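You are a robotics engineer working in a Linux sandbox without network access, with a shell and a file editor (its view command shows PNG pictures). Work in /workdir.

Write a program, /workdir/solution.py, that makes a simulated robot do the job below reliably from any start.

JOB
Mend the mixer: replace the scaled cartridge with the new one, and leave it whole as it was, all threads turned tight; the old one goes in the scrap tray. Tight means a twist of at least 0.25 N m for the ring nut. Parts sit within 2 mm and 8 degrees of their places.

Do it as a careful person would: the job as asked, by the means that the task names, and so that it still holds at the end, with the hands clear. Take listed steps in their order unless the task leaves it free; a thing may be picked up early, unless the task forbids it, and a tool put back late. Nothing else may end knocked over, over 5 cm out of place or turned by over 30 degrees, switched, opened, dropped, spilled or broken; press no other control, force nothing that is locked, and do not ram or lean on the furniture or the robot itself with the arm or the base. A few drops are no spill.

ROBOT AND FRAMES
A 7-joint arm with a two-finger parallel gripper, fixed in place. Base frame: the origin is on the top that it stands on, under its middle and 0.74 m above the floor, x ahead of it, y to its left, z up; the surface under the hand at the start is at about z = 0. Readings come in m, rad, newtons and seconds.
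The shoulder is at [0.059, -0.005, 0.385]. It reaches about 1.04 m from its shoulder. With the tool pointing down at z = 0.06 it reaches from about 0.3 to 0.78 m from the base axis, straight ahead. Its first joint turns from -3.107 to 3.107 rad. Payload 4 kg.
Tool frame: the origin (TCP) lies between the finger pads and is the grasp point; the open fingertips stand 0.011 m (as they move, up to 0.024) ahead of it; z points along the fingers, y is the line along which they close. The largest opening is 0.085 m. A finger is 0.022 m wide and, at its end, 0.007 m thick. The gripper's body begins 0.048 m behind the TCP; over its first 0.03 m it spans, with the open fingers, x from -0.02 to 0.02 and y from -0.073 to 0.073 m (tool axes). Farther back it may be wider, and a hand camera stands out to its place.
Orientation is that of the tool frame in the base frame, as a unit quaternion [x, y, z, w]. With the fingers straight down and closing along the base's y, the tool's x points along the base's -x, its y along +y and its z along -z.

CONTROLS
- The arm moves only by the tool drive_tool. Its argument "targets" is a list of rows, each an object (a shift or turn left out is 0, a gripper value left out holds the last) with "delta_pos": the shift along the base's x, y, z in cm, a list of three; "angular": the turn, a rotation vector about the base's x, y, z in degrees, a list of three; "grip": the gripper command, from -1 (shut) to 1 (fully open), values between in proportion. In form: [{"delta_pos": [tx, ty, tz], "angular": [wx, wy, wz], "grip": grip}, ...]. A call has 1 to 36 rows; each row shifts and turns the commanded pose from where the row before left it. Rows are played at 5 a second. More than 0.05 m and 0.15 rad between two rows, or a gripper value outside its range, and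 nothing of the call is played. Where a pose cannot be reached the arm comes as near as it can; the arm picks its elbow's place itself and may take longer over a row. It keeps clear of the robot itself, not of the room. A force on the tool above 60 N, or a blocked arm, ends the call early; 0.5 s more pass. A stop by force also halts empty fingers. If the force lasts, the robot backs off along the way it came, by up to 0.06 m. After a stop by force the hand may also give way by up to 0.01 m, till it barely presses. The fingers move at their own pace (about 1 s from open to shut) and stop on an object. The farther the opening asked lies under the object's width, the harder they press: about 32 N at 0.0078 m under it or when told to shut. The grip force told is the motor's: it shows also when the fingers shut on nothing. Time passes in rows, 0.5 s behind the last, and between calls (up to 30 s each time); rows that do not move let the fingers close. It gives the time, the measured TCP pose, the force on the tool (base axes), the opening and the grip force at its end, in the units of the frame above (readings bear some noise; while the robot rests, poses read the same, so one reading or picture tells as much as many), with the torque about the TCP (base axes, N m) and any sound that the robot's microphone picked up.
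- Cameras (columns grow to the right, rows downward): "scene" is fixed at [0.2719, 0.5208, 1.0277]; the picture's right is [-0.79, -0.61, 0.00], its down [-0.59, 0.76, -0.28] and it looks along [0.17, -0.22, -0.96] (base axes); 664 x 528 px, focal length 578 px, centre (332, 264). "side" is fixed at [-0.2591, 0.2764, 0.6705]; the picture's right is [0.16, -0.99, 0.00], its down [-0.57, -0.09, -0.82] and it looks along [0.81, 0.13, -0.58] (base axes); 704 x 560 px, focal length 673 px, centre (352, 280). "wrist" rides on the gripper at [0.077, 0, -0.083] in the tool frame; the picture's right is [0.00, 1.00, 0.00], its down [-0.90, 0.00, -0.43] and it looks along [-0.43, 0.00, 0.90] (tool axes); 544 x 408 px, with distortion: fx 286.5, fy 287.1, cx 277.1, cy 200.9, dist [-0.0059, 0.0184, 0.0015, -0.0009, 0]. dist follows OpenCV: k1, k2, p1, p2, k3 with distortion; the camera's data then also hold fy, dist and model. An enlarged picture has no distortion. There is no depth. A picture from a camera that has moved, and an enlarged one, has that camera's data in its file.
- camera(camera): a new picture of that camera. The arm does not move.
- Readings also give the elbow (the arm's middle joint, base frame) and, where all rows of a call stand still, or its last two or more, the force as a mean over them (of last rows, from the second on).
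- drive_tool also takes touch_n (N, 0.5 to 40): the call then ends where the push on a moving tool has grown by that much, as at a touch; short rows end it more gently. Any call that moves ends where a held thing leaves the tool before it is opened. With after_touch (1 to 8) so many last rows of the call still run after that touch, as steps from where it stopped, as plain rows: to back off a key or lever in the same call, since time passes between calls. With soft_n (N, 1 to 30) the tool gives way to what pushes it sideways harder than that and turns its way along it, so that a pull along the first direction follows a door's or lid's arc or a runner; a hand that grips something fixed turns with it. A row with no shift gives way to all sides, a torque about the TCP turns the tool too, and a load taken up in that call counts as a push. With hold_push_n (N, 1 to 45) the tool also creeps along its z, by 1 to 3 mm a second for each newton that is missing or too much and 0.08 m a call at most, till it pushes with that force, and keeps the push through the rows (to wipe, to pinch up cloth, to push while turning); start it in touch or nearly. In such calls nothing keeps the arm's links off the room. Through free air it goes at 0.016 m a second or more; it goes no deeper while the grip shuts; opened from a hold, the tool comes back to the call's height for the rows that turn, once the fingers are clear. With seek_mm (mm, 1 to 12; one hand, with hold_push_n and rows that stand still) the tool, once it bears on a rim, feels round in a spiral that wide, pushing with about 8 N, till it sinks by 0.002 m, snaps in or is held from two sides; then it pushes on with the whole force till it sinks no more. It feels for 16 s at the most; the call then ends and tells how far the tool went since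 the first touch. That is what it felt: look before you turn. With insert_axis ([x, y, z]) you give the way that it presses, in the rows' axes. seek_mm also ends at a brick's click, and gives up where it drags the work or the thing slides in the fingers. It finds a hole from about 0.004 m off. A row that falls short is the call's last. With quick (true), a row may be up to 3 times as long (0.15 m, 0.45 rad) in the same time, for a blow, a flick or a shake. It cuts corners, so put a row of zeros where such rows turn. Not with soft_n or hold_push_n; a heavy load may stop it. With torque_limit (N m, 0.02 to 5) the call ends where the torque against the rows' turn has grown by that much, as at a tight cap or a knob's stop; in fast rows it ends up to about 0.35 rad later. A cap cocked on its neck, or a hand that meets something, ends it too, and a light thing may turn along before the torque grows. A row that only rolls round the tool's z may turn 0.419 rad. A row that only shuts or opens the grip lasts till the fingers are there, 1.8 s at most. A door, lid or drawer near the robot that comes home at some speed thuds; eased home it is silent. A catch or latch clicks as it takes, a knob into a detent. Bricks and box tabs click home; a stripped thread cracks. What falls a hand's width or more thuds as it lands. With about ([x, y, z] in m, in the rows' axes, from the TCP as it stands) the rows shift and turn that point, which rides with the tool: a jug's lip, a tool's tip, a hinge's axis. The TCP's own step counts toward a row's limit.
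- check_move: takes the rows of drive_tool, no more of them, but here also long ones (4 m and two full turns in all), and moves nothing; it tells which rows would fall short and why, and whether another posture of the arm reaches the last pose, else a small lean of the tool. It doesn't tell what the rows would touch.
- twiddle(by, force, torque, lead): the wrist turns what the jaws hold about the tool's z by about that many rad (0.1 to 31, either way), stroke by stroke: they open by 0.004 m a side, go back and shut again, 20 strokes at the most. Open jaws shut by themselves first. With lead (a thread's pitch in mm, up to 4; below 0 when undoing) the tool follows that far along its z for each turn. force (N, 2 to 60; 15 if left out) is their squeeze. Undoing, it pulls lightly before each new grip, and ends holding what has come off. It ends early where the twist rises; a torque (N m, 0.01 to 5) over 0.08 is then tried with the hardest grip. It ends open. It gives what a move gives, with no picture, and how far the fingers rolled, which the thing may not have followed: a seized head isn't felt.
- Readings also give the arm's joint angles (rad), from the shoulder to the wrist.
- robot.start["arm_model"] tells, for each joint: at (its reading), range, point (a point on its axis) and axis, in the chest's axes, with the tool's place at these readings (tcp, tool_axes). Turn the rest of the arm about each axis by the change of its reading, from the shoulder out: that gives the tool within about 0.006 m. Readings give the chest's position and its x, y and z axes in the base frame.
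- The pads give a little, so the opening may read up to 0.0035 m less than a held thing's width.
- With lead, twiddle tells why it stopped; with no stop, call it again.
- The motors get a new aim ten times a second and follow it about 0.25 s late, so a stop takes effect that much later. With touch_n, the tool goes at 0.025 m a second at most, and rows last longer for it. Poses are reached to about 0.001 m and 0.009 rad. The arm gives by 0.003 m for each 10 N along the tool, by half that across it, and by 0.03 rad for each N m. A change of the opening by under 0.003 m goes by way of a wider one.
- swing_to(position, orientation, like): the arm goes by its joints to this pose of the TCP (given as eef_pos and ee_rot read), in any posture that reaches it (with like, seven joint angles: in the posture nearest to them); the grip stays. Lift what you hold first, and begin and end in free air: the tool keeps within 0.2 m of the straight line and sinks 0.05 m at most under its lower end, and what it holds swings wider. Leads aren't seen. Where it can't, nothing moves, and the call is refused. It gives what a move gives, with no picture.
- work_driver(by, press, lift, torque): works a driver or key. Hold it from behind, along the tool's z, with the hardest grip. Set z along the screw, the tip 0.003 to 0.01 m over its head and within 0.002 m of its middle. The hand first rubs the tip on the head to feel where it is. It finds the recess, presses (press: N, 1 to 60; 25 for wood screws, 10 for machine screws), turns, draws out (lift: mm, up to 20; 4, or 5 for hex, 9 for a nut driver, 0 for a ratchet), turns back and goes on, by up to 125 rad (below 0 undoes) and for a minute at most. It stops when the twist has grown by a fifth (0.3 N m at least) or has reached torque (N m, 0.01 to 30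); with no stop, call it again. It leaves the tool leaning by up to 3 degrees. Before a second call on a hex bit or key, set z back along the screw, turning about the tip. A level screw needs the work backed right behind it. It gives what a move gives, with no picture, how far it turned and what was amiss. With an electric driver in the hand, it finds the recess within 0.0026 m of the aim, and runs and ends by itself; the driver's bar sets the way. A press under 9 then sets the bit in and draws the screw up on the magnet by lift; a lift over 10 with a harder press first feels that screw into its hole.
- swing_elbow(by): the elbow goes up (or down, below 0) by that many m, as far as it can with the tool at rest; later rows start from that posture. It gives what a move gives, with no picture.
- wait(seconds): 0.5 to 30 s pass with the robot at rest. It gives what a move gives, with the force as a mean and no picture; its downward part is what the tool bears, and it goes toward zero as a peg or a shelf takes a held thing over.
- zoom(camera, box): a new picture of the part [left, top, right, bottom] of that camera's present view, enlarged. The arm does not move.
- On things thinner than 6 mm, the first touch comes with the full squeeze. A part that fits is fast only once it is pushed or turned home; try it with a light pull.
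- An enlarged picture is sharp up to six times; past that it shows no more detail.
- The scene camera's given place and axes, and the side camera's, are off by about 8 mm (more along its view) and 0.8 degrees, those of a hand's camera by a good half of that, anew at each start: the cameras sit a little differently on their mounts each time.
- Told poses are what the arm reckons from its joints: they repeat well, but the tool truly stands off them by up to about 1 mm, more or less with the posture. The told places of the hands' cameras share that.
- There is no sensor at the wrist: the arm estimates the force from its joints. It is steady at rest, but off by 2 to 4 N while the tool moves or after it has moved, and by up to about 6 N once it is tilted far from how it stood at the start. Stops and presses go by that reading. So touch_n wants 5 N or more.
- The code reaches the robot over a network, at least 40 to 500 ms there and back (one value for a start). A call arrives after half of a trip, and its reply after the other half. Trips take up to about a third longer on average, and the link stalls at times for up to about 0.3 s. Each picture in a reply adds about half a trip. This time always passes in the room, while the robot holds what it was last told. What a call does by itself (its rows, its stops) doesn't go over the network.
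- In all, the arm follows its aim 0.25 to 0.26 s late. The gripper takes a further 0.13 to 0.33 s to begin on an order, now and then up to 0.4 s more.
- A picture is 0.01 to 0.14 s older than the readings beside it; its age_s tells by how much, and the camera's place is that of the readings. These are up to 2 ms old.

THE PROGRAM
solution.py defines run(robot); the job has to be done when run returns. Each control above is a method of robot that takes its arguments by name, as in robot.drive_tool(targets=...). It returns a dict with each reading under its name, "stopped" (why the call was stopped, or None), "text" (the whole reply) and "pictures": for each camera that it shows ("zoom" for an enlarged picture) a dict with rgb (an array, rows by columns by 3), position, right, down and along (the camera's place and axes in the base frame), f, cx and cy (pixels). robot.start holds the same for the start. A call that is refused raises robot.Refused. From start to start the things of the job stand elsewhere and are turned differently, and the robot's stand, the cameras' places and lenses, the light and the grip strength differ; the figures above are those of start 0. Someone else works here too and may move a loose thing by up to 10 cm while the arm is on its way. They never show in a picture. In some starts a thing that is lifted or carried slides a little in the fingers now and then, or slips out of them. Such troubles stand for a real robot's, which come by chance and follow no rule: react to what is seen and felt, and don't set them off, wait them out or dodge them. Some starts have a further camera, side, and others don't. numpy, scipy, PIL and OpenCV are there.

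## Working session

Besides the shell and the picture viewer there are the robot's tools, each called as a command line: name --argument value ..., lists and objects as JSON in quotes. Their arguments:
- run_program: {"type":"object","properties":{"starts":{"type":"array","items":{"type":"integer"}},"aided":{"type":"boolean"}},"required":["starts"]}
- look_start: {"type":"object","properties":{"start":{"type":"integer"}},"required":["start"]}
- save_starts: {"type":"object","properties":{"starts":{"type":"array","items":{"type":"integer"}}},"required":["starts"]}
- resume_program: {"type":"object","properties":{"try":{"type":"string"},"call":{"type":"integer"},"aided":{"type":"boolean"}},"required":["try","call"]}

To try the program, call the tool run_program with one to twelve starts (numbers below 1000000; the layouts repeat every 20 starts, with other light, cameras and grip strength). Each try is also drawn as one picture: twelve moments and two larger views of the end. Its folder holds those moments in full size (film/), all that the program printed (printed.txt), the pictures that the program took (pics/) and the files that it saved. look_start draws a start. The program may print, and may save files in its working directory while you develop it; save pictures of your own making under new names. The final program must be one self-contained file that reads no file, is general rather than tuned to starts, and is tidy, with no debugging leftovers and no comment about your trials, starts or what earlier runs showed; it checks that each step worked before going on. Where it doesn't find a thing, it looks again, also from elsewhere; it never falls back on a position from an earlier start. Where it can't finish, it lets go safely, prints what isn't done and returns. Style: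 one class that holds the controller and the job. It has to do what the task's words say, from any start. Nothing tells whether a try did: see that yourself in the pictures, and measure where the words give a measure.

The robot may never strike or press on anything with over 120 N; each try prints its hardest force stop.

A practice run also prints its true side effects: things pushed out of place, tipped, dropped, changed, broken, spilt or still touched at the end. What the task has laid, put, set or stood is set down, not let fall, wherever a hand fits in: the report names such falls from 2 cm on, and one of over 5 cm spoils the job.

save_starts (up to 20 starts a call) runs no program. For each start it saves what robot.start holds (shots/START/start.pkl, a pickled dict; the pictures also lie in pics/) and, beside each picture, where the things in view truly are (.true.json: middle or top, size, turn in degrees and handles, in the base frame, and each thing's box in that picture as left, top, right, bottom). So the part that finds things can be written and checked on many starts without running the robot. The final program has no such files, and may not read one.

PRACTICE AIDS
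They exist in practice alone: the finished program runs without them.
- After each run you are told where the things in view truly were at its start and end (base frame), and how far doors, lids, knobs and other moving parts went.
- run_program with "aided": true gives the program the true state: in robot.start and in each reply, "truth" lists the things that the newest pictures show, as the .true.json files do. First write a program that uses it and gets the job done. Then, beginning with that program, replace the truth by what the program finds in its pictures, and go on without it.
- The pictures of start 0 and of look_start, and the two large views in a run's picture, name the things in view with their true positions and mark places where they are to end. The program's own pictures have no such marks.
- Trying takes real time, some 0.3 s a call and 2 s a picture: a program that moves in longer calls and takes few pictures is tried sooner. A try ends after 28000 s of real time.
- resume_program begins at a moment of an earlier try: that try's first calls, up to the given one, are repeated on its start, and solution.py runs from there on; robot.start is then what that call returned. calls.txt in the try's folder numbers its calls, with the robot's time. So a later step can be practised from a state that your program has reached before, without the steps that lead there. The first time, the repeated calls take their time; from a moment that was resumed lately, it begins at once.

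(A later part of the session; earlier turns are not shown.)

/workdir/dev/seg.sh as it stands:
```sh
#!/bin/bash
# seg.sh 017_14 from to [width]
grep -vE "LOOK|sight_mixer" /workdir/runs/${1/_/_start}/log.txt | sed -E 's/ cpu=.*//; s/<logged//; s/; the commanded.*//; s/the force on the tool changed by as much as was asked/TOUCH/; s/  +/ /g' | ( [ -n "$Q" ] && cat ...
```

```bash
cd /workdir && sed -n 480,940p dev/main.py
```

```text
            change, score = self.best_step(profiles, jacobian, np.median(spread), unknowns)
            unknowns = unknowns + change
        frame, trim = place(unknowns)
        return SimpleNamespace(pose=frame, score=score, trim=trim)

    def keyed(self, view, cartridge):
        """The standing cartridge's pose, turned to where its red and blue dots show."""
        chroma = self.chroma(view)
        warmth = np.clip(chroma[..., 0] - chroma[..., 1], -.7, .7)
        turns = [cartridge @ pose(turn=(0, 0, yaw)) for yaw in circle(4)]
        dots = self.pixels(view, np.array([apply(turn, [RED_DOT, BLUE_DOT]) for turn in turns]))
        match = self.sample(warmth, dots) @ [1, -1]
        if match.max() < .3:
            raise Setback("the cartridge's dots do not show")
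        return turns[match.argmax()]

    # ------------------------------------------------------------ finding things

    def candidates(self, name, view):
        """Places in a wide view that may hold the thing, the likeliest first."""
        item = THINGS[name]
        height = .01 if name == 'mixer' else .02
        cue = self.tinted(view, item.tint) if item.tint else np.abs(self.creases(view.rgb)) > .5
        if name == 'mixer':
            cue *= view.rgb.mean(2) < .9 * np.median(view.rgb)
        cue = cue * ~self.taken(view, name)
        width = .4 * min(item.size, .08 if item.tint else .035) * view.f / self.eye(view)[2, 3]
        near, far = (cv2.GaussianBlur(cue.astype(np.float32), (0, 0), k * width) for k in (1, 3))
        heat = near - far
        peaks = (heat == ndimage.maximum_filter(heat, int(4 * width))) & (heat > .04)
        found = []
        for row, column in np.argwhere(peaks):
            point = self.ground(view, np.array([column, row]), height)
            weight = heat[row, column]
            if name in self.lost:
                weight *= np.exp(-norm(point[:2] - self.lost[name][:2]) / .2)
            if name == 'mixer' or self.in_work_area(point):
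                found.append((weight, point))
        return [point for _, point in sorted(found, key=lambda entry: -entry[0])]

    def in_work_area(self, point):
        forward, aside, _ = apply(inv(self.at['mixer']), point)
        back = -.4 if 'leaflet' in self.at else -.12
        return back < forward < .39 and abs(aside) < .5 and .16 < norm(point[:2] - SHOULDER[:2]) < .95

    def recognise(self, name, view, point):
        """Fits of the thing to an enlarged view, in the ways that it may rest; the best first."""
        item = THINGS[name]
        shrink = min(1, 1 / (.0013 * self.scale(view, point)))
        view.free = 1 - self.taken(view, name).astype(np.float32)
        creases = self.creases(view.rgb)
        if item.tint:
            creases += self.creases(20 * cv2.GaussianBlur(self.tinted(view, item.tint), (0, 0), 1.5))
        field = (np.dstack([creases.real, creases.imag]) * view.free[..., None]).astype(np.float32)
        field = cv2.resize(field, None, fx=shrink, fy=shrink, interpolation=cv2.INTER_AREA)
        field = cv2.GaussianBlur(field, (0, 0), 1) - cv2.GaussianBlur(field, (0, 0), 4)
        field = cv2.copyMakeBorder(field, *[15] * 4, cv2.BORDER_CONSTANT)
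        fits = []
        for rest in item.rests:
            guesses = []
            for yaw in item.yaws if abs(rest[2, 2]) > .9 else circle(48):
                frame = pose(turn=(0, 0, yaw)) @ rest
                frame[:2, 3] += point[:2] - apply(frame, item.centre)[:2]
                _, pixels, normals = self.outline(view, self.eye(view), item.shape, frame, (), .004)
                if len(pixels) < 10:
                    continue
                cells = (pixels * shrink).round().astype(int)
                low, high = cells.min(0), cells.max(0)
                stencil = np.zeros((*(high - low + 1)[::-1], 2), np.float32)
                doubled = (normals @ [1, 1j]) ** 2 / len(cells)
                np.add.at(stencil, tuple((cells - low).T[::-1]), np.c_[doubled.real, doubled.imag])
                _, match, _, corner = cv2.minMaxLoc(cv2.matchTemplate(field, stencil, cv2.TM_CCORR))
                centre = apply(frame, item.centre)
                pixel = self.pixels(view, centre) + (corner - low - 15) / shrink
                guesses.append((match, pose(self.ground(view, pixel, centre[2]) - centre) @ frame))
            matches = np.array([match for match, _ in guesses])
            peaks = np.flatnonzero(matches >= np.maximum(np.roll(matches, 1), np.roll(matches, -1)))
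            fits += [self.refit(name, [view], guesses[i][1], .003, .06)
                     for i in sorted(peaks, key=lambda i: -matches[i])[:3]]
        return sorted((fit for fit in fits if self.colour_suits(name, view, fit.pose)),
                      key=lambda fit: -fit.score)

    def colour_suits(self, name, view, frame):
        """Whether a thing shows its own colour or, if it has none, not the new cartridge's."""
        item = THINGS[name]
        area = self.silhouette(view, [(item.shape, frame)])
        coloured = self.tinted(view, item.tint or THINGS['new'].tint)[area].sum() > .1 * area.sum()
        return coloured == bool(item.tint)

    def refit(self, name, views, guess, shift, turn, rocking=0):
        """Fits a thing near the guess; the fit counts less where known things hide much of it."""
        item, covers = THINGS[name], self.bodies(but=name)
        play = (shift, shift, .05 * rocking, rocking, rocking, turn)
        fit = self.fit(views, item.shape, guess, play, covers, pose(apply(guess, item.centre)),
                       step=max(.002, item.size / 25))
        shown, whole = (sum(len(self.outline(view, self.eye(view), item.shape, fit.pose, c, .004)[0])
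                            for view in views) for c in (covers, ()))
        fit.score *= min(1, shown / (.6 * whole + 1))
        return fit

    def spot(self, name, camera):
        """The pose at which a camera seems to show a coloured thing from here, or None."""
        item, best, most = THINGS[name], None, .7 * THINGS[name].sure
        for point in self.candidates(name, self.look(camera=camera))[:5]:
            for fit in self.recognise(name, self.look(point, item.size + .04, camera), point):
                if fit.score > most:
                    best, most = fit.pose, fit.score
            if most > 1.5 * item.sure + .04:
                break
        return best

    def look_out(self, point, distance=.21, slant=0, turn=0):
        """Brings the wrist camera near a point, turning the hand by at least so much."""
        def effort(option):
            tool = view_point(*option)
            return (self.strain(tool) + .3 * norm(turn_of(inv(self.aim) @ tool))
                    + 5 * abs(option[1] + slant) + 5 * option[2])

        def view_point(yaw, lean, more):
            tool = pointing(point * (1, 1, 0), heading(self.aim) + yaw, lean)
            return tool @ pose((0, 0, -distance - more))

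        yaws = [yaw for yaw in wrap(circle(12)) if abs(yaw) >= turn]
        options = list(product(yaws, np.linspace(-.6, .6, 9), (0, .06, .12)))
        self.hop(view_point(*self.roomiest(options, effort, lambda o: self.crowding(view_point(*o)))))

    def examine(self, name, point):
        """Looks at a place from two sides; tells whether both views show the thing there."""
        item, views, guesses = THINGS[name], [], []
        for turn, margin in ((0, .05), (1, .03)):
            self.look_out(point, .17, .3, turn)
            views.append(self.look(point, item.size + margin))
            fits = self.recognise(name, views[-1], point)
            guesses += [fit.pose for fit in fits[:4] if fit.score > .7 * item.sure]
            if not guesses:
                return False
            point = apply(guesses[0], item.centre)
        best, most = None, item.sure
        for guess, (rocking, weight) in product(guesses, ((0, 1), (.1, .8))):
            fit = self.refit(name, views, guess, .003, .06, rocking)
            lowest = apply(fit.pose, item.points)[:, 2].min()
            if fit.score * weight > most and lowest > -.005 and self.in_work_area(fit.pose[:3, 3]):
                best, most = raised(fit.pose, -lowest * (lowest < .005)), fit.score * weight
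        if best is not None:
            self.at[name] = best
        return best is not None

    def still_there(self, name, last):
        """Looks for a thing standing upright at or close to its last pose."""
        item, point = THINGS[name], apply(last, THINGS[name].centre)
        self.look_out(point)
        view = self.look(point, item.size + .04)
        fits = [self.refit(name, [view], last, .003, .06), *self.recognise(name, view, point)]
        enough = .8 * max(item.sure, *(fit.score for fit in fits))
        fits[0].score *= 1.1
        fit = max((fit for fit in fits if tilt_of(fit.pose) < .01), key=lambda fit: fit.score)
        if fit.score > enough and norm(apply(fit.pose, item.centre) - point) < .025:
            self.at[name] = fit.pose
        return name in self.at

    def search(self, name):
        """Finds a thing off the mixer: where it last was, else wherever a camera shows it."""
        item, mixer = THINGS[name], self.at['mixer']
        if name in self.at:
            last = self.at[name]
            point = self.lose(name, apply(last, item.centre))
            if tilt_of(last) < .01 and self.still_there(name, last):
                return
        self.sight_leaflet()
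        places = [apply(mixer, (x, y, 0)) for x in (0, .27) for y in (.15, -.15, .36, -.36)]
        start = self.lost.get(name, mixer[:3, 3])
        places = sorted(filter(self.in_work_area, places), key=lambda place: norm(place - start))
        ruled_out = []
        for place in (None, start, *places):
            if place is not None:
                self.look_out(place, .3)
            points = [point for point in self.candidates(name, self.look())
                      if all(norm(point - other) > .03 for other in ruled_out)]
            for point in points[:2]:
                if self.examine(name, point):
                    return
                ruled_out.append(point)
        raise Setback(f'the {item.title} is not to be seen')

    def lose(self, name, point):
        self.at.pop(name, None)
        self.lost[name] = point
        return point

    def survey(self):
        """Finds the mixer, calibrates the wrist camera on it, and finds the loose things."""
        view = self.look(camera='scene')
        middle = azimuth(self.ground(view, view.centre, 0))
        for swing in (None, .6, 0, -.6):
            if swing is not None:
                way = middle + swing
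                self.move(pointing((SHOULDER[0] + .5 * np.cos(way), .5 * np.sin(way), .38), way))
            for camera in ('scene', 'wrist'):
                self.overviews.append(self.look(camera=camera))
                guess = self.spot('mixer', camera)
                if guess is not None and self.calibrate(guess):
                    return
        raise Setback('the mixer is not to be seen')

    def calibrate(self, guess):
        """Measures the mixer and the wrist camera's true pose together, from several sides."""
        centre, way = guess[:3, 3], azimuth(guess[:3, 3])
        self.move(pointing(centre + (0, 0, .36), way + .8))
        self.overviews.append(self.look())
        views = [self.look(centre, .15)]
        whole = [*PLATE, *BODY, tube((.098, .16), .024), box((0, .089), (-.01, .01), (.152, .16))]
        fits = [self.fit(views, whole, turned(guess, flip), (.012, .012, .006, 0, 0, .03), step=.004)
                for flip in (0, np.pi)]
        best = max(fits, key=lambda fit: fit.score)
        if best.score < THINGS['mixer'].sure:
            return False
        mixer = raised(best.pose, -best.pose[2, 3])
        for yaw in (1.9, .65, -.65, -1.9):
            self.move(pointing(mixer[:3, 3] + (0, 0, .22), way + yaw))
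            views.append(self.look(mixer[:3, 3], .115))
        fit = self.triangulate(views, mixer, [(whole[len(PLATE):], mixer)])
        if fit.score < .28:
            self.trim = np.eye(4)
            self.move(raised(self.aim, .15))
            return False
        self.at['mixer'] = fit.pose
        self.mounted = {'lever', 'dome', 'nut', 'old'}
        for name in sorted(self.mounted):
            self.at[name] = raised(fit.pose, THINGS[name].seat)
        return True

    def triangulate(self, views, mixer, covers):
        """Finds the camera's trim and the mixer's pose with which all views agree."""
        seen = [self.fit([view], PLATE, mixer, (.008, .008, .006, 0, 0, .02), covers, step=.004)
                for view in views]
        terms = np.vstack([np.c_[-view.told[:3, :3], np.eye(3, 2)] for view in views])
        solved = np.linalg.lstsq(terms, np.ravel([fit.pose[:3, 3] for fit in seen]), rcond=None)[0]
        self.trim = pose(solved[:3])
        mixer = pose((*solved[3:], 0), turn_of(max(seen, key=lambda fit: fit.score).pose))
        play, camera_play = np.array([.002, .002, 0, 0, 0, .01]), np.repeat([.004, .006], 3)
        for solids, narrowing, step in ((PLATE, 1, .004), (PLATE, 1, .004), (BOLTS, .6, .0015)):
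            fit = self.fit(views, solids, mixer, play * narrowing, covers, None,
                           camera_play * narrowing, step)
            mixer, self.trim = fit.pose, self.trim @ fit.trim
        return fit

    def sight_mixer(self):
        """Measures the mixer afresh, as the arm's errors differ from posture to posture."""
        mixer = self.at['mixer']
        fit = self.fit([self.look(mixer[:3, 3], .1)], BOLTS, mixer, (.001, .001, 0, 0, 0, 0),
                       self.bodies(but='mixer') + [(BODY, mixer)], step=.0015)
        if fit.score > .2 and norm(fit.pose[:3, 3] - mixer[:3, 3]) < .003:
            self.at['mixer'] = fit.pose

    def sight_leaflet(self):
        """Measures the leaflet, whose pictures look like parts and whose foot may stop one."""
        item, mixer = THINGS['leaflet'], self.at['mixer']
        self.at.pop('leaflet', None)
        self.hop(pointing(mixer[:3, 3] + (0, 0, .36), azimuth(mixer[:3, 3]) + .8))
        view, slope = self.look(), pose(turn=(0, -LEAFLET_SLOPE, 0))
        feet = [mixer @ pose((x, y, 0), (0, 0, yaw))
                for x, y, yaw in product((-.11, -.17, -.23), (-.1, 0, .1), (-.2, .2))]
        fit = max((self.fit([view], item.shape, foot @ slope, (.025, .04, 0, 0, 0, .12),
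                            self.bodies(), foot, step=.008) for foot in feet),
                  key=lambda fit: fit.score)
        if fit.score > item.sure:
            self.at['leaflet'] = fit.pose

    def inspect(self, name):
        """Looks whether a part is on the mixer; gives its pose in the mixer's frame, or None."""
        item, mixer = THINGS[name], self.at['mixer']
        if norm(self.aim[:2, 3] - mixer[:2, 3]) > .02 or self.aim[2, 2] > -.9:
            self.hop(min((mixer @ pointing((0, 0, .2), yaw) for yaw in circle(4)), key=self.strain))
        self.move(raised(self.aim, .2 - self.aim[2, 3]))
        self.sight_mixer()
        mixer = self.at['mixer']
        view = self.look(apply(mixer, (0, 0, .13)), .05)
        home, covers = raised(mixer, item.seat), [(BODY + THREAD, mixer)]
        fit = self.fit([view], item.shape, home, (.0005, .0005, .003, .01, .01, .03), covers)
        if fit.score < item.sure:
            fit = max((self.fit([view], item.shape, raised(home, up), (.002, .002, .005, .1, .1, .2),
                                covers) for up in (0, .01, .02)), key=lambda fit: fit.score)
        if fit.score < item.sure or fit.pose[2, 3] < item.seat - .003:
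            return None
        self.at[name] = fit.pose
        return inv(mixer) @ fit.pose

    def locate(self, name):
        """Finds a part, on the mixer or off it."""
        if name in self.mounted and (self.inspect(name) is not None or name not in self.handled):
            return
        self.mounted.discard(name)
        self.search(name)
        if name == 'new' and tilt_of(self.at[name]) < .1:
            self.at[name] = self.keyed(self.confirm(name), self.at[name])

    # ------------------------------------------------------------ moving the arm

    def read(self, reply):
        self.reply = reply
        self.tool = pose(reply['eef_pos'], Rotation.from_quat(reply['ee_rot']).as_rotvec())
        self.width = reply['gripper_width']
        self.sound = reply.get('heard', self.sound)

    def drive(self, rows, **options):
        return self.follow(self.robot.drive_tool(targets=rows, **options))

    def follow(self, reply):
        """Takes in a move's reply and tells why it stopped; notices a part that has slipped out."""
        self.read(reply)
        stop = reply['stopped'] or ', '.join(words for words in ('out of reach', 'leant on something')
                                             if words in reply['text'])
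        if stop:
            self.aim = self.tool
        if self.held and ('left the tool' in stop or self.width < self.grip.width - .004):
            name, self.held = self.held, None
            self.lose(name, self.tool[:3, 3])
            if norm(self.tool[:2, 3] - self.at['mixer'][:2, 3]) < .1:
                self.mounted.add(name)
            raise Setback(f'the {THINGS[name].title} slipped out')
        return stop

    def path(self, start, goal, step, turn):
        """Poses that swing round the base from start to goal without winding up the wrist."""
        ends = []
        for frame, roll in ((start, self.reply['joint angles'][6]), (goal, 0)):
            x, y, z = frame[:3, 3] - SHOULDER
            way = np.arctan2(y, x)
            way = ends[0][0] + wrap(way - ends[0][0]) if ends else way
            ends.append([way, np.hypot(x, y), z, way + roll + wrap(heading(frame) - way - roll)])
        first, last = np.array(ends)
        upright = turned(start, -first[3])
        tilt = turn_of(turned(goal, -last[3]) @ inv(upright))
        length = np.hypot(max(first[1], last[1]) * (last - first)[0], norm((last - first)[1:3]))
        count = max(1, length / step, np.hypot(last[3] - first[3], norm(tilt)) / turn)
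        poses = []
        for share in np.linspace(0, 1, int(np.ceil(count)) + 1):
            way, out, z, yaw = first + share * (last - first)
            frame = pose(turn=(0, 0, yaw)) @ pose(turn=share * tilt) @ upright
            frame[:3, 3] = SHOULDER + (out * np.cos(way), out * np.sin(way), z)
            poses.append(frame)
        return poses

    def move(self, goal, step=.04, turn=.14, opening=None, **limit):
        """Moves to the goal. With a touch or torque limit, tells False if that ended it early."""
        poses, sent, rows = self.path(self.aim, goal, step, turn)[1:], self.aim, []
        for frame in poses:
            shift = np.round(100 * (frame[:3, 3] - sent[:3, 3]), 2)
            angle = np.round(np.degrees(turn_of(frame @ inv(sent))), 1)
            place = sent[:3, 3] + shift / 100
            sent = pose(turn=np.radians(angle)) @ sent
            sent[:3, 3] = place
            rows.append({'delta_pos': shift.tolist(), 'angular': angle.tolist()})
        if opening is not None:
            rows[0]['grip'] = min(1, 2 * opening / OPEN - 1)
        self.aim = sent
        for i in range(0, len(rows), 36):
            stop = self.drive(rows[i:i + 36], **limit)
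            if limit and 'asked' in stop:
                return False
            if stop:
                raise Setback(f'the arm did not get there ({stop})')
        return True

    def swing(self, goal):
        """Goes to the goal by the joints, which brings the elbow up and the wrist back in order."""
        start, end = np.array(self.reply['joint angles']), posture(goal)
        for joints in np.linspace(start, end, 2 + int(np.abs(end - start).max()))[1:]:
            tool = goal if np.allclose(joints, end) else arm_pose(joints)
            reply = self.robot.swing_to(position=tool[:3, 3].tolist(), like=joints.tolist(),
                                        orientation=Rotation.from_matrix(tool[:3, :3]).as_quat().tolist())
            self.aim = tool
            if stop := self.follow(reply):
                raise Setback(f'the arm did not get there ({stop})')

    def settle(self, goal, tolerance=.0005):
        """Nudges the tool, in free air, till it reads as the goal."""
        for _ in range(3):
            shift, angle = goal[:3, 3] - self.tool[:3, 3], turn_of(goal @ inv(self.tool))
            if norm(shift * (1, 1, .5)) < tolerance and norm(angle) < 16 * tolerance:
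                break
            self.aim = pose(goal[:3, 3] - .7 * shift) @ pose(turn=-.7 * angle) @ pose(-goal[:3, 3]) @ goal
            self.move(goal)

    def hop(self, goal, opening=None):
        """Goes up, across and down to the goal; where room is short, it feels its way down."""
        joints = np.array(self.reply['joint angles'])
        leaning = max(self.aim[2, 2], goal[2, 2]) > -.9
        swinging = leaning or (np.abs(joints[2::2]) > (1.2, 1.5, 3)).any()
        for height in np.arange(.1, .4, .015):
            up, over = aloft(self.aim, height), aloft(goal, height)
            route = self.path(up, over, .03, .3)
            swinging = swinging or not all(.255 < norm(wrist_of(tool)) < .725 for tool in route)
            if swinging:
                lift, change = up[2, 3] - self.aim[2, 3], posture(over) - joints
                route = [raised(arm_pose(joints + share * change), lift * (1 - share))
                         for share in np.linspace(0, 1, 4 + 2 * len(route))]
            if all(self.clearance(tool, .08) > .02 for tool in route):
                break
        if up[2, 3] > self.aim[2, 3] + .002:
            self.move(up)
        if swinging:
            self.swing(over)
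        if opening or not swinging:
            self.move(over, .025 if self.held else .04, opening=opening)
        if over[2, 3] > goal[2, 3] + .002:
            descent = self.path(over, goal, .01, .14)
            free = list(takewhile(lambda tool: self.clearance(tool, .08) > .005, descent))
            if len(free) > 1:
                self.move(free[-1])
            if len(free) < len(descent) and not self.move(goal, .005, touch_n=10):
                raise Setback('the hand met something on its way down')
        self.settle(goal, .0012)

    def set_fingers(self, opening):
        self.drive([{'grip': min(1, 2 * opening / OPEN - 1)}])

    def release(self):
        name, self.held = self.held, None
        self.at[name] = self.tool @ self.hold
        self.set_fingers(self.width + .022)

    # ------------------------------------------------------------ choosing grips and places

    @staticmethod
    def strain(tool):
        """How awkward a tool pose is for the arm; 10 and more is out of reach."""
        arm = wrist_of(tool)
        span = norm(arm)
        if not .27 < span < .715:
            return 10 + 50 * abs(span - .5)
        way = np.arctan2(arm[1], arm[0])
        bend = np.arccos((FOREARM ** 2 + span ** 2 - UPPER_ARM ** 2) / (2 * FOREARM * span))
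        slope = np.arcsin(arm[2] / span) - bend
        forearm = [np.cos(slope) * np.cos(way), np.cos(slope) * np.sin(way), np.sin(slope)]
        roll = abs(wrap(heading(tool) - way))
        beyond = (roll > 2.4) + (tool[:3, 2] @ forearm < -.35)
        lean = np.arccos(min(1, -tool[2, 2]))
        return 10 * beyond + 3 * lean + .1 * roll ** 2 + 40 * max(0, abs(span - .5) - .19)

    def clearance(self, tool, floor=None, opening=None, but=None, load=None):
        """The least distance of the hand, with what it holds, from the things and from a floor."""
        half = np.clip(self.width if opening is None else opening, .002, OPEN) / 2
        hand = [*fingers(2 * half), *WRIST, box((-.011, .011), (-half, half), (-.048, .01))]
        load = apply(self.hold, THINGS[self.held].points) if self.held else load
        points = edges(hand, .015)[0]
        points = apply(tool, points if load is None else np.vstack([points, load]))
        bodies = self.bodies(but=self.held or but) + [(STAND, pose())]
        if 'leaflet' not in self.at:
            bodies.append((BEHIND, self.at['mixer']))
        gaps = [gap(solids, apply(inv(frame), points)).min() for solids, frame in bodies]
        gaps += [gap(hand, apply(inv(tool) @ frame, THINGS[name].points)).min()
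                 for name, frame in self.at.items() if name not in (self.held, but)]
        return min(gaps) if floor is None else min(*gaps, points[:, 2].min() - floor)

    def crowding(self, tool, room=.02, **options):
        clearance = self.clearance(tool, **options)
        return 4 * max(0, 1 - clearance / room) + 10 * (clearance < 0)

    def hindrance(self, name, grip, opening):
        """The crowding of a grip on a loose part, and of the way out with the part in hand."""
```

```bash
cd /workdir && sed -n 940,1400p dev/main.py
```

```text
        """The crowding of a grip on a loose part, and of the way out with the part in hand."""
        tool = self.at[name] @ grip
        crowding = self.crowding(tool, .012, opening=opening, but=name)
        load = apply(inv(grip), THINGS[name].points)
        for up in (0, .025, .05):
            if crowding < 10:
                crowding += self.crowding(raised(backed(tool), up), .004, opening=opening, but=name,
                                          load=load)
        return crowding

    @staticmethod
    def roomiest(options, effort, crowding):
        """The option with the least effort and crowding together; crowding is slow to work out."""
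        best, least = None, np.inf
        for cost, i in sorted((effort(option), i) for i, option in enumerate(options)):
            if cost >= least:
                break
            cost += crowding(options[i])
            if cost < least:
                best, least = options[i], cost
        return best

    def bare(self, point):
        """Whether one of the first wide views shows plain table round the point."""
        disc = point + [(r * np.cos(a), r * np.sin(a), 0) for r in (.02, .05) for a in circle(12)]
        beside = apply(self.at['mixer'], [(.08, y, 0) for y in (-.1, -.07, .07, .1)])
        for view in self.overviews:
            patch, table = (self.sample(view.rgb, self.pixels(view, p)[None], cv2.BORDER_CONSTANT)[0]
                            for p in (disc, beside))
            against = np.log((patch + 8) / (np.median(table, axis=0) + 8))
            if table.any() and np.abs(against).max() < .35 and np.ptp(against, axis=1).max() < .1:
                return True
        return False

    def free_place(self):
        """Where to put the held part down: on bare table, in easy reach, with room all round."""
        mixer, rest, hold = self.at['mixer'], self.grip.rest, inv(self.hold)
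        points = [apply(mixer, (x, y, 0)) for x in np.arange(0, .31, .025)
                  for y in np.arange(-.3, .31, .025)]
        others = [apply(frame, THINGS[name].points) for name, frame in self.at.items()
                  if name != self.held]
        others += self.shunned + [self.lost[name] for name in self.lost if name not in self.at]
        others = np.vstack(others)[:, :2]

        def cost(point):
            out = norm(point[:2] - SHOULDER[:2])
            room = norm(others - point[:2], axis=1).min()
            return (60 * max(0, .1 - room) + 30 * max(0, abs(out - .52) - .12)
                    + 2 * norm(point - mixer[:3, 3]) + 2 * (not self.bare(point)))

        def tools(place):
            """The hand's pose there and, for a part left on its side, that of the next grip."""
            later = pointing(place[:3, 3], np.arctan2(place[1, 2], place[0, 2]), -.55)
            return [place @ hold] + [later] * int(abs(place[2, 2]) < .5)

        options = [(rent, pose(point, (0, 0, yaw)) @ rest)
                   for rent, *point in sorted((cost(point), *point) for point in points)[:30]
                   for yaw in np.arctan2(mixer[1, 0], mixer[0, 0]) + circle(12)]
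        return self.roomiest(options, lambda o: o[0] + sum(map(self.effort, tools(o[1]))),
                             lambda o: sum(self.crowding(tool, .05) for tool in tools(o[1])))[1]

    def homes(self, name):
        """The poses in which a part may go onto the mixer, or the old cartridge into the tray."""
        if name == 'old':
            tray = self.at['tray'][:3, 3]
            way = azimuth(tray)
            towards = np.clip(norm(tray[:2] - SHOULDER[:2]) - .65, 0, .018)
            point = tray + (-towards * np.cos(way), -towards * np.sin(way), TRAY_FLOOR - tray[2])
            return [pose(point, (0, 0, yaw)) for yaw in circle(24)]
        home = raised(self.at['mixer'], NUT_LOOSE if name == 'nut' else THINGS[name].seat)
        return [turned(home, yaw) for yaw in (circle(12) if name == 'nut' else [0])]

    def effort(self, tool):
        """The strain of a pose and of the one over it from which it is reached."""
        return max(self.strain(tool), self.strain(raised(tool, max(0, .21 - tool[2, 3]))))

    def choose_grip(self, name, goals):
        """A grip from above that suits both where the part is and where it goes, or None."""
        item, source = THINGS[name], self.at[name]
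        yaws = circle({'lever': 2, 'old': 4, 'new': 4}.get(name, 24))

        def effort(grip):
            backwards = name == 'lever' and grip[0, 0] < 0
            there = min((self.effort(goal @ grip) for goal in goals), default=0)
            return self.effort(source @ grip) + there + 1.5 * backwards

        def crowding(grip):
            return 0 if name in self.mounted else self.hindrance(name, grip, item.width + .025)

        if name not in self.mounted and tilt_of(source) > .1:
            return None
        best = self.roomiest([pointing((0, 0, item.grip + .008 * abs(lean)), yaw, lean)
                              for yaw in yaws for lean in np.linspace(-.7, .7, 21)], effort, crowding)
        if effort(best) + crowding(best) < 10:
            return SimpleNamespace(pose=best, width=item.width, rest=np.eye(4))
        return None

    def side_grips(self, name):
        """All grips that the table and the part's own shape allow, each with its effort."""
        item, source = THINGS[name], self.at[name]
        spin = np.arctan2(source[2, 1], source[2, 0]) * (name != 'lever')
        for pinch, width in item.pinches:
            corners = np.vstack([edges(fingers(width), 1)[0], edges(WRIST, .03)[0]])
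            margins = np.where(corners[:, 2] < -.07, .012, .0012)
            for lean, x, depth in product(circle(36), np.linspace(-.008, .008, 5), (.005, .011, .017)):
                grip = turned(pinch, spin) @ pose(turn=(0, lean, 0)) @ pose((x, 0, -depth))
                tool = source @ grip
                if abs(tool[2, 1]) > .25 or (apply(tool, corners)[:, 2] < margins).any():
                    continue
                if gap(fingers(width + .006) + WRIST, apply(inv(grip), item.points)).min() < .0015:
                    continue
                if (effort := self.effort(tool)) < 10:
                    effort += 60 * (abs(x) + depth) + 4 * abs(tool[2, 1])
                    yield effort, grip, width, corners, margins

    def choose_turn(self, name):
        """A grip with which a part can be put down nearer to upright, or else in the open."""
        item, options = THINGS[name], []
        for effort, grip, width, corners, margins in self.side_grips(name):
            ways = []
            for lean in np.radians(np.arange(-70, 71, 10)):
                rest = grounded(pointing((0, 0, 0), 0, lean) @ inv(grip), item.points)
                tilt = tilt_of(rest)
                stays = tilt < item.sway or abs(np.sin(2 * tilt)) < .01
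                rolls = name == 'lever' and abs(rest[2, 0]) > .2
                if stays and not rolls and (apply(rest @ grip, corners)[:, 2] > margins).all():
                    ways.append(SimpleNamespace(pose=grip, width=width, rest=rest,
                                                effort=effort + 2 * lean ** 2 + 8 * tilt))
            options += sorted(ways, key=lambda way: way.effort)[:1]
        best = self.roomiest(options, lambda grip: grip.effort,
                             lambda grip: self.hindrance(name, grip.pose, grip.width + .018))
        if best is None or self.clearance(self.at[name] @ best.pose, None, best.width, name) < -.005:
            raise Setback(f'the {item.title} cannot be gripped where it lies')
        return best

    # ------------------------------------------------------------ picking and placing

    def check_hold(self):
        """Measures how the part lies in the fingers, where it may have slid."""
        name, item = self.held, THINGS[self.held]
        view = self.look(apply(self.tool @ self.hold, (0, 0, item.centre[2])), .055)
        tool = view.hand[0][1]
        twist = .08 * (name == 'lever')
        best = self.fit([view], item.shape, tool @ self.hold,
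                        (.0005, .0004, .0005, .004, .006, twist / 6), pivot=tool)
        best.score *= 1.15
        play = (.004, .0004, .005, .005, .08, twist)
        for down, pitch in (*product((0, .01), (0, .15, -.15)), (.02, 0)):
            guess = tool @ pose((0, 0, down), (0, pitch, 0)) @ self.hold
            best = max(best, self.fit([view], item.shape, guess, play, pivot=tool),
                       key=lambda fit: fit.score)
        if best.score > item.sure:
            self.hold = inv(tool) @ best.pose

    def confirm(self, name):
        """Makes sure that a part on the table is still where it was, and measures it closely."""
        item = THINGS[name]
        view = self.look(apply(self.at[name], (0, 0, item.centre[2])), .055)
        standing = tilt_of(self.at[name]) < .01 and self.at[name][2, 3] < .001
        fit = self.refit(name, [view], self.at[name], .002, .05, 0 if standing else .02)
        if fit.score < item.sure * (1 if standing else .8):
            self.lose(name, apply(self.at[name], item.centre))
            raise Setback(f'the {item.title} is no longer where it was')
        self.at[name] = fit.pose
        return view

    def take_hold(self, name, grip):
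        self.set_fingers(0)
        self.handled.add(name)
        self.mounted.discard(name)
        if abs(self.width - grip.width) > .003:
            raise Setback(f'the fingers missed the {THINGS[name].title}')
        self.held, self.grip, self.hold = name, grip, inv(self.tool) @ self.at[name]
        self.hold[1, 3] -= apply(self.hold, grip.pose[:3, 3])[1]

    def grasp(self, name, grip, room=.025):
        """Brings the fingers round a part, that much wider than it, and shuts them."""
        mounted, tool = name in self.mounted, self.at[name] @ grip.pose
        self.hop(raised(tool, max(.035, .19 - tool[2, 3])) if mounted else backed(tool),
                 grip.width + room)
        if not mounted:
            self.confirm(name)
        if not self.move(self.at[name] @ grip.pose, .005, touch_n=10):
            raise Setback(f'the fingers met something on their way to the {THINGS[name].title}')
        self.settle(self.at[name] @ grip.pose, .001)
        if not mounted:
            self.confirm(name)
        self.take_hold(name, grip)

    def set_up(self, name, goals):
        """Finds a part and gives its grip; one that is tumbled or hemmed in is first stood free."""
        for _ in range(5):
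            self.locate(name)
            grip = self.choose_grip(name, goals)
            if grip:
                return grip
            self.grasp(name, self.choose_turn(name), .018)
            self.move(backed(self.aim), .005)
            self.lower(self.free_place())
        raise Setback(f'the {THINGS[name].title} does not stay upright')

    def pick(self, name, goals):
        """Finds a part, on the mixer or off it, grips it and lifts it clear."""
        grip = self.set_up(name, goals)
        mounted = name in self.mounted
        if mounted and name == 'nut':
            self.unscrew()
        else:
            self.grasp(name, grip)
        clear = (.115 if name in ('old', 'new') else .163) - (self.tool @ self.hold)[2, 3]
        self.move(raised(self.aim, max(.03, clear)) if mounted else backed(self.aim), .005)

    def lower(self, place):
        """Sets the held part down on a place, by touch, and lets go of it there."""
        name = self.held
        self.hop(raised(place, .045) @ inv(self.hold))
        self.check_hold()
        self.move(raised(place, .012) @ inv(self.hold), .005, touch_n=8)
        before = np.inf
        for _ in range(4):
            touched = not self.move(raised(place, -.012) @ inv(self.hold), .002, touch_n=6)
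            high = (self.tool @ self.hold)[2, 3] - place[2, 3]
            if touched and (high < .002 or before - .001 < high < .016):
                break
            before = high
        else:
            self.shunned.append(place[:3, 3])
            raise Setback(f'the {THINGS[name].title} found no footing')
        self.release()
        self.at[name] = place
        self.move(self.aim @ pose((0, 0, -.05)), .01)

    def press_home(self, home):
        """Guides the held part down to its home on the mixer; tells whether it got there."""
        item = THINGS[self.held]

        def short():
            return (self.tool @ self.hold)[2, 3] - home[2, 3] > .003

        entry = raised(home, item.entry - home[2, 3]) @ inv(self.hold)
        if not self.move(entry, .005, touch_n=10):
            return False
        self.settle(entry)
        for _ in range(2):
            self.move(raised(home, -.004) @ inv(self.hold), .003, touch_n=12)
            if not short():
                return True
        self.drive([{'delta_pos': [0, 0, 0]}] * 3, hold_push_n=12, seek_mm=3, insert_axis=[0, 0, -1])
        self.aim = self.tool
        return not short()

    def snap_in(self):
        """Eases the dome up and presses it down again till it is heard to snap."""
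        for _ in range(3):
            if 'snap' in self.sound:
                break
            self.move(raised(self.aim, .008), .004)
            self.move(raised(self.aim, -.014), .003, touch_n=15)
        return 'snap' in self.sound

    def seat(self):
        """Puts the held part on the mixer and lets go only once it is home."""
        name = self.held
        for _ in range(3):
            def home():
                return min(self.homes(name), key=lambda goal: self.strain(goal @ inv(self.hold)))

            over = (.135 if name == 'new' else .185) - home()[2, 3]
            self.hop(raised(home(), over) @ inv(self.hold))
            self.check_hold()
            if inv(self.hold)[2, 3] < self.grip.pose[2, 3] - .0045:
                raise Setback(f'the {THINGS[name].title} has slid too deep between the fingers')
            self.sight_mixer()
            goal = home()
            self.move(raised(goal, over) @ inv(self.hold))
            self.sound = ''
            if self.press_home(goal) and (name != 'dome' or self.snap_in()):
                self.release()
                self.mounted.add(name)
                return
            self.move(raised(self.aim, goal[2, 3] + over - (self.aim @ self.hold)[2, 3]), .005)
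        raise Setback(f'the {THINGS[name].title} does not go home')

    # ------------------------------------------------------------ the ring nut

    def nut_grip(self, foot, side):
        """The tool's pose at the one or the other end of a half turn of the nut."""
        axis = self.at['mixer'][:3, 3]
        return pointing((*axis[:2], foot + THINGS['nut'].grip), azimuth(axis) + side * np.pi / 2)

    def reach_for_nut(self, foot, side):
        grip = self.nut_grip(foot, side)
        if self.aim[2, 3] > .16:
            self.hop(raised(grip, .07), .065)
            if not self.move(grip, .005, touch_n=10):
                raise Setback('the fingers met something on their way to the ring nut')
        else:
            self.set_fingers(.06)
            self.move(grip, turn=.4)
        self.settle(grip, .0007)
        self.at['nut'] = raised(self.at['mixer'], foot)
        self.take_hold('nut', SimpleNamespace(pose=inv(self.at['nut']) @ grip,
                                              width=THINGS['nut'].width, rest=np.eye(4)))

    def unscrew(self):
        """Turns the nut by half turns till a light pull lifts it off its thread."""
        foot = min(self.at['nut'][2, 3], NUT_LOOSE)
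        for _ in range(12):
            self.reach_for_nut(foot, -1)
            foot = min(foot + NUT_PITCH / 2, NUT_LOOSE + .001)
            self.move(self.nut_grip(foot, 1), turn=.2)
            if foot > NUT_LOOSE - .001:
                before = self.tool[2, 3]
                self.move(self.nut_grip(foot + .004, 1), .002)
                if self.tool[2, 3] - before > .0025:
                    return
                self.move(self.nut_grip(foot, 1))
            self.held = None
        raise Setback('the ring nut does not come off')

    def twist_holds(self):
        """Turns the nut on in small steps; tells whether it resists as a tight one does.

        The pads ride over the nut's flutes, so single readings say little.
        """
        twists = []
        while len(twists) < 12:
            self.move(turned(self.aim, -.05), turn=.025)
            twists.append(self.reply['ft_torque'][2])
            if len(twists) >= 3 and np.mean(twists[-3:]) > .4:
                return True
            if len(twists) >= 4 and np.mean(twists) < .1:
                return False
        return np.mean(twists) > .2

    def tighten(self):
        foot = NUT_LOOSE
        for stroke in range(12):
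            self.reach_for_nut(foot, 1)
            foot = max(foot - NUT_PITCH / 2, THINGS['nut'].seat)
            tight = stroke > 6 and self.twist_holds()
            end = self.nut_grip(foot, -1)
            while not tight and wrap(heading(self.aim) - heading(end) - 1.5) > -1.45:
                free = self.move(end, turn=.2 if stroke < 6 else .08, torque_limit=.4)
                tight = not free and self.twist_holds()
            if tight:
                self.release()
                self.mounted.add('nut')
                return
            self.held = None
        raise Setback('the ring nut does not come tight')

    # ------------------------------------------------------------ the job

    def find_loose(self):
        for name in ('tray', 'new'):
            found = self.spot(name, 'scene')
            if found is not None:
                self.at[name] = found
            if name == 'tray' or found is None:
                self.search(name)

    def take_off(self, name):
        self.pick(name, [])
        self.lower(self.free_place())

    def scrapped(self):
        x, y, z = apply(inv(self.at['tray']) @ self.at['old'], THINGS['old'].centre)
        return abs(x) < .045 and abs(y) < .055 and z < .055

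    def scrap(self):
        if 'old' in self.handled:
            self.locate('old')
            if self.scrapped():
                return
        self.pick('old', self.homes('old'))

        def place():
            return min(self.homes('old'), key=lambda goal: self.strain(goal @ inv(self.hold)))

        for _ in range(4):
            before = self.at['tray'][:2, 3]
            self.hop(raised(place(), .07) @ inv(self.hold))
            found = self.spot('tray', 'wrist')
            if found is not None:
                self.at['tray'] = found
            else:
                self.search('tray')
            if norm(self.at['tray'][:2, 3] - before) < .01:
                break
        self.lower(place())
        self.confirm('old')

    def put_on(self, name):
        item = THINGS[name]
        self.pick(name, self.homes(name))
        self.seat()
        if name == 'nut':
            self.tighten()
        sits = self.inspect(name)
        if sits is None or abs(sits[2, 3] - item.seat) > .003 or sits[2, 2] < np.cos(.08):
            raise Setback(f'the {item.title} does not sit right')

    def let_go(self):
        """Frees the hand: a held part is set down, and the open fingers go up."""
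        if self.held:
            foot = (self.tool @ self.hold)[2, 3]
            if norm(self.tool[:2, 3] - self.at['mixer'][:2, 3]) < .04 and foot < .165:
                self.move(raised(self.aim, .165 - foot), .005)
            self.lower(self.free_place())
        self.set_fingers(max(self.width, .07))
        self.move(raised(self.aim, max(0, .2 - self.aim[2, 3])), .02)

    def persist(self, step, *arguments):
        """Does a step, beginning it again from a fresh look after each setback."""
        for left in range(5, -1, -1):
            try:
                if left < 5:
                    self.let_go()
                return step(*arguments)
            except (Setback, self.robot.Refused) as setback:
                if not left:
                    raise
                print(f'Trying again: {setback}.')

    def run(self):
        steps = [('finding the mixer', self.survey), ('finding the loose things', self.find_loose)]
        steps += [(f'taking off the {THINGS[name].title}', self.take_off, name)
                  for name in ('lever', 'dome', 'nut')]
        steps += [('scrapping the scaled cartridge', self.scrap)]
        steps += [(f'fitting the {THINGS[name].title}', self.put_on, name)
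                  for name in ('new', 'nut', 'dome', 'lever')]
        try:
            while steps:
                self.persist(*steps[0][1:])
                steps.pop(0)
            print('The mixer is mended.')
        except (Setback, self.robot.Refused) as trouble:
            print(f"Stopped, as {trouble}. Not done: {', '.join(step[0] for step in steps)}.")
        try:
            self.persist(self.let_go)
        except (Setback, self.robot.Refused) as trouble:
            print(f'The hand is not clear, as {trouble}.')


def run(robot):
    Mender(robot).run()
```

```bash
cd /workdir && cat dev/build.sh && cat dev/tail.py && cat dev/drop.py && cat dev/sq.sh && ls runs | tail -30
```

```text
#!/bin/bash
cd /workdir
case "$1" in
final) cp dev/main.py solution.py;;
drop) cat dev/main.py dev/tail.py dev/drop.py > solution.py; echo "PLAN = $2; SEED = ${3:-0}" >> solution.py;;
*) cat dev/main.py dev/tail.py > solution.py;;
esac


# ======================================================== development logging
import pickle, sys, time, traceback
np.set_printoptions(precision=4, suppress=True, linewidth=220)
_LOG = open('log.txt', 'w')
_TN = {'lever': 'tap lever', 'dome': 'dome cover', 'nut': 'ring nut', 'old': 'scaled cartridge', 'new': 'new cartridge', 'tray': 'mixer scrap'}
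def _log(*a): print(*a, file=_LOG, flush=True)
def _who(skip=2, n=3):
    f = sys._getframe(skip); out = []
    while f and len(out) < n:
        k = f.f_code.co_name
        if k not in ('drive', 'move', '<genexpr>', '<listcomp>', '<lambda>', 'call', 'look', 'fit', 'persist', 'run', 'refit'): out.append(k)
        f = f.f_back
    return '<'.join(out)
class _Tap:
    def __init__(s, robot): s.r = robot; s.start = robot.start; s.Refused = robot.Refused; s.calls = []; s.truth = {}
    def __getattr__(s, k):
        def call(**a):
            try: r = getattr(s.r, k)(**a)
            except s.Refused as e: _log('REFUSED', k, _who(), str(e)[:200], np.round(a.get('position', 0), 3), np.round(a.get('like', 0), 2)); raise
            q = dict(r)
            if r.get('pictures'): q['pictures'] = {n: {**p, 'rgb': cv2.imencode('.png', p['rgb'])[1]} for n, p in r['pictures'].items()}
            s.calls.append((k, a, q)); n = len(s.calls)
            for t in r.get('truth') or []: s.truth[t['name']] = t
            if 'eef_pos' in r:
                known = ('t:', 'eef_pos', 'ee_rot', 'contact_force', 'ft_torque', 'gripper_width', 'finger_force', 'joint angles', 'elbow', 'chest', 'joints allow', 'mean force', 'stopped in')
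                extra = [l for l in r['text'].split('\n') if not l.startswith(known)]
                T = Rotation.from_quat(r['ee_rot']).as_matrix(); st = r['stopped'] or ''
                _log(f"{n} {_who()} t={r['t']:.1f} p={np.array(r['eef_pos'])} psi={np.degrees(heading(T)):.1f} lean={np.degrees(np.arcsin(T[2,0])):.1f} F={r['contact_force']} Tz={r['ft_torque'][2]} w={r['gripper_width']} q={np.round(r['joint angles'],2)} {st[:110]} {extra or ''}")
            return r
        return call
class _Dev(Mender):
    def look(s, *a, **k):
        v = super().look(*a, **k); v.n = len(s.robot.calls); _log(v.n, 'LOOK', _who(), k or a[2:] or '', 'f', round(v.f)); return v
    def fit(s, views, solids, guess, play, covers=(), pivot=None, camera_play=(0,) * 6, step=.002):
        t = time.process_time(); f = super().fit(views, solids, guess, play, covers, pivot, camera_play, step)
        name = [n for n, i in THINGS.items() if any(x is solids[-1] for x in i.shape)]
        d = inv(guess) @ f.pose; txt = ''
        if name == ['old', 'new']: name = [sys._getframe(1).f_locals.get('name', 'new')]
        tr = s.robot.truth.get(_TN.get(name[0])) if name else None
        if tr and 'centre' in tr:
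            c = apply(f.pose, THINGS[name[0]].centre)
            txt = f"err={((c - tr['centre']) * 1000).round(1)} yaw={np.degrees(wrap(np.arctan2(f.pose[1,0], f.pose[0,0]) - np.radians(tr['yaw'] - 90))):.0f} tilt={np.degrees(tilt_of(f.pose)):.1f}/{tr['tilt']}"
        _log(f"   FIT {views[0].n} {_who()} {name} score={f.score:.3f} at={f.pose[:3,3]} d={(d[:3,3]*1000).round(1)} {np.degrees(turn_of(d)).round(1)} {txt} cpu={time.process_time()-t:.2f}",
             *(['trim', (s.trim @ f.trim)[:3, 3] * 1000, np.degrees(turn_of(s.trim @ f.trim))] if any(camera_play) else []))
        s.fits.append(dict(views=[v.n for v in views], who=_who(), name=name, score=f.score, pose=f.pose, eyes=[s.eye(v) @ f.trim for v in views], hand=[v.hand for v in views], solids=solids, covers=list(covers), step=step))
        return f
    def persist(s, step, *a):
        def logged(*a):
            _log('STEP', step.__name__, *a[:1])
            try: return step(*a)
            except Setback as e: _log('SETBACK', e); raise
        return super().persist(logged, *a)
    def choose_turn(s, name):
        g = super().choose_turn(name); T = s.at[name] @ g.pose
        _log(f"TURN {name} {np.degrees(tilt_of(s.at[name])):.0f}->{np.degrees(tilt_of(g.rest)):.0f} w={g.width} lean={np.degrees(np.arctan2(T[2,0],-T[2,2])):.0f} effort={g.effort:.1f} clear={s.clearance(T, opening=g.width+.018, but=name):.4f}")
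        return g
    def examine(s, name, point):
        ok = super().examine(name, point); tr = s.robot.truth.get(_TN[name], {})
        _log('EXAMINE', name, point, ok, 'true', tr.get('centre'), tr.get('tilt')); return ok
_MAKE = _Dev
def run(robot):
    tap = _Tap(robot); m = _MAKE(tap); m.fits = []
    try: m.run()
    except Exception:
        traceback.print_exc(file=_LOG); print('CRASH', traceback.format_exc()[-400:])
    _LOG.flush()
    pickle.dump(dict(start=robot.start, calls=tap.calls, fits=m.fits), open('rec.pkl', 'wb'))

class _Drop(_Dev):
    """practice: lets parts fall on purpose, then recovers them"""
    def drop(s, name, rng):
        s.pick(name, [])
        mixer = s.at['mixer']
        for _ in range(200):
            p = apply(mixer, (rng.uniform(.05, .22), rng.uniform(-.15, .2), rng.uniform(.15, .22)))
            T = pointing(p, azimuth(p) + rng.uniform(-1.2, 1.2), rng.uniform(-.7, .9))
            if s.strain(T) < 4 and s.clearance(T, .05) > .03 and min(norm(p[:2] - f[:2, 3]) for n, f in s.at.items() if n != name) > .06: break
        s.hop(T)
        s.held = None; s.set_fingers(.08); s.lose(name, s.tool[:3, 3]); s.robot.wait(seconds=2)
    def cycle(s, name, rng):
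        try: s.persist(s.drop, name, rng)
        except Setback: return False
        n0 = len(s.robot.calls); _log('DROPPED', name, n0)
        try:
            s.persist(s.set_up, name, s.homes(name)); ok = True
        except Setback as e: ok = False
        tr = s.robot.truth.get(_TN[name], {})
        msg = f"RECOVERED {name} {ok} calls {n0}-{len(s.robot.calls)} tilt now {tr.get('tilt')}"; _log(msg); print(msg)
        return ok
    def run(s):
        rng = np.random.default_rng(int(abs(s.tool[0, 3] * 1e4 + s.lenses['scene']['f'] * 1e3)) + SEED)
        s.persist(s.survey); s.persist(s.find_loose)
        for name in PLAN:
            if name in s.mounted: s.persist(s.take_off, name)
            for _ in range(PLAN[name]):
                if not s.cycle(name, rng): break
_MAKE = _Drop
#!/bin/bash
Q=1 /workdir/dev/seg.sh $1 $2 $3 ${4:-330} | grep -vE '^ \[|^$' | sed -E 's/ t=[0-9.]+//; s/ Tz=\S+//; s/ F=\[[^]]*\]//; s/ d=\[[^]]*\] \[[^]]*\]//; s/<(cycle|set_up|<module>|search|locate)//g; s/\[array.*//'
020_start40
020_start41
020_start42
020_start43
021_start1
021_start2
021_start3
021_start4
022_start1
023_start1
024_start44
024_start45
024_start46
024_start47
024_start48
024_start49
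024_start50
024_start51
024_start52
024_start53
024_start54
024_start55
025_start10
025_start14
025_start5
025_start7
025_start8
025_start9
026_start1
027_start1
```

```bash
cd /workdir && dev/sq.sh 025_5 485 503 | cut -c1-220; ls runs/025_start5/ ; ls shots | head -30; cat shots/5/pics/*scene*.true.json | head -80
```

```text
 FIT 485 recognise<examine<examine ['lever'] score=0.122 at=[ 0.5514 -0.6747 0.0233] err=[ 45.3 -109.8 -9.3] yaw=63 tilt=90.0/14
486 hop<look_out<examine p=[ 0.4122 -0.5085 0.1628] psi=-103.8 lean=-17.3 w=0.0801 q=[-1.11 1.15 -0.14 0.74 -0.09 1.47 -0.75] 
 FIT 487 recognise<examine<examine ['lever'] score=0.086 at=[ 0.5154 -0.5497 0.0073] err=[-53.3 29.3 -16.3] yaw=163 tilt=18.3/14
EXAMINE lever [ 0.424 -0.4597 0.02 ] False true [0.541, -0.556, 0.028] 14
488 hop<look_out p=[ 0.6772 -0.4261 0.2702] psi=-43.9 lean=25.8 w=0.0801 q=[-0.65 0.88 -0.17 1.04 0.31 0.8 -0.37] 
490 hop<look_out p=[ 0.0714 -0.1977 0.3602] psi=-43.8 lean=0.1 w=0.0801 q=[-1.87 -0.22 -0.27 2.19 -0.06 1.16 0.87] 
492 hop<look_out<examine p=[ 0.0407 -0.393 0.1621] psi=16.1 lean=-17.3 w=0.0801 q=[-1.56 0.6 -0.24 2.08 0.81 0.62 0.95] 
 FIT 493 recognise<examine<examine ['lever'] score=0.054 at=[ 0.0017 -0.3678 0.031 ] err=[-571.3 195.3 -12.5] yaw=-169 tilt=180.0/14
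EXAMINE lever [-0.0082 -0.4071 0.02 ] False true [0.541, -0.556, 0.028] 14
494 hop<look_out<examine p=[ 0.0405 -0.3927 0.3096] psi=16.2 lean=-17.3 w=0.0801 q=[-1.72 0.32 -0.42 1.9 0.52 1. 1.31] 
495 hop<look_out<examine p=[-0.1325 -0.5043 0.3101] psi=166.0 lean=-17.1 w=0.0801 q=[-1.92 0.68 0.34 1.26 -0.5 1.38 -1.05] 
496 hop<look_out<examine p=[-0.1328 -0.5046 0.1624] psi=166.3 lean=-17.2 w=0.0801 q=[-1.95 0.86 0.28 1.42 -0.57 1.05 -0.91] 
 FIT 497 recognise<examine<examine ['lever'] score=0.149 at=[-0.1243 -0.5164 -0. ] err=[-639.5 19.3 -12.5] yaw=-15 tilt=0.0/14
498 hop<look_out<examine p=[-0.1321 -0.5043 0.1754] psi=166.3 lean=-16.9 w=0.0801 q=[-1.94 0.84 0.28 1.42 -0.57 1.08 -0.92] 
499 hop<look_out<examine p=[-0.1234 -0.5092 0.1837] psi=177.8 lean=-18.5 w=0.0801 q=[-1.99 0.82 0.21 1.45 -0.58 1.04 -0.69] stopped in row 4: the force on the tool passed its limit at 78 N (the readings are from after th
SETBACK the arm did not get there (stopped in row 4: the force on the tool passed its limit at 78 N (the readings are from after the stop)
RECOVERED lever False calls 298-499 tilt now 14
STEP take_off dome
500 hop<inspect p=[-0.1237 -0.5068 0.3226] psi=178.6 lean=-18.8 w=0.0801 q=[-1.96 0.67 0.28 1.24 -0.5 1.4 -0.84] ['stops so far: 1, the hardest at 78 N']
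501 hop<inspect p=[ 0.3259 -0.4505 0.3219] psi=-44.3 lean=-0.6 w=0.0801 q=[-1.14 0.58 -0.2 1.34 0.16 1.23 0.14] ['stops so far: 1, the hardest at 78 N']
502 hop<inspect p=[ 0.3258 -0.4509 0.1969] psi=-44.4 lean=-0.6 w=0.0801 q=[-1.12 0.73 -0.16 1.52 0.18 0.91 0.11] ['stops so far: 1, the hardest at 78 N']
503 settle<hop<inspect p=[ 0.3257 -0.4523 0.1993] psi=-45.0 lean=-0.3 w=0.0801 q=[-1.13 0.73 -0.17 1.51 0.17 0.92 0.12] ['stops so far: 1, the hardest at 78 N']
calls.txt
film
film.png
log.txt
pics
printed.txt
rec.pkl
solution.py
0
1
10
11
12
13
14
15
16
17
18
19
2
3
4
5
6
7
8
9
{"time_s": 0.0, "things": [{"name": "new cartridge", "centre": [0.187, -0.21, 0.04], "size": [0.035, 0.035, 0.079], "yaw": 148.0, "tilt": 0, "foot_top_z": [0.0, 0.079], "box": [462, 231, 488, 258]}, {"name": "tap lever", "centre": [0.349, -0.429, 0.146], "size": [0.047, 0.113, 0.031], "yaw": 135.0, "tilt": 1, "foot_top_z": [0.13, 0.162], "box": [280, 197, 319, 275]}, {"name": "dome cover", "centre": [0.325, -0.452, 0.114], "size": [0.052, 0.052, 0.032], "yaw": 135.0, "tilt": 0, "foot_top_z": [0.098, 0.13], "box": [280, 215, 316, 243]}, {"name": "mixer scrap", "top": [0.545, -0.615, 0.004], "size": [0.124, 0.104], "yaw": 135.0}, {"name": "leaflet", "centre": [0.127, -0.597, 0.133], "size": [0.42, 0.193, 0.265], "yaw": 142.0, "tilt": 0, "foot_top_z": [0.0, 0.265], "box": [117, 0, 423, 198]}]}
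```

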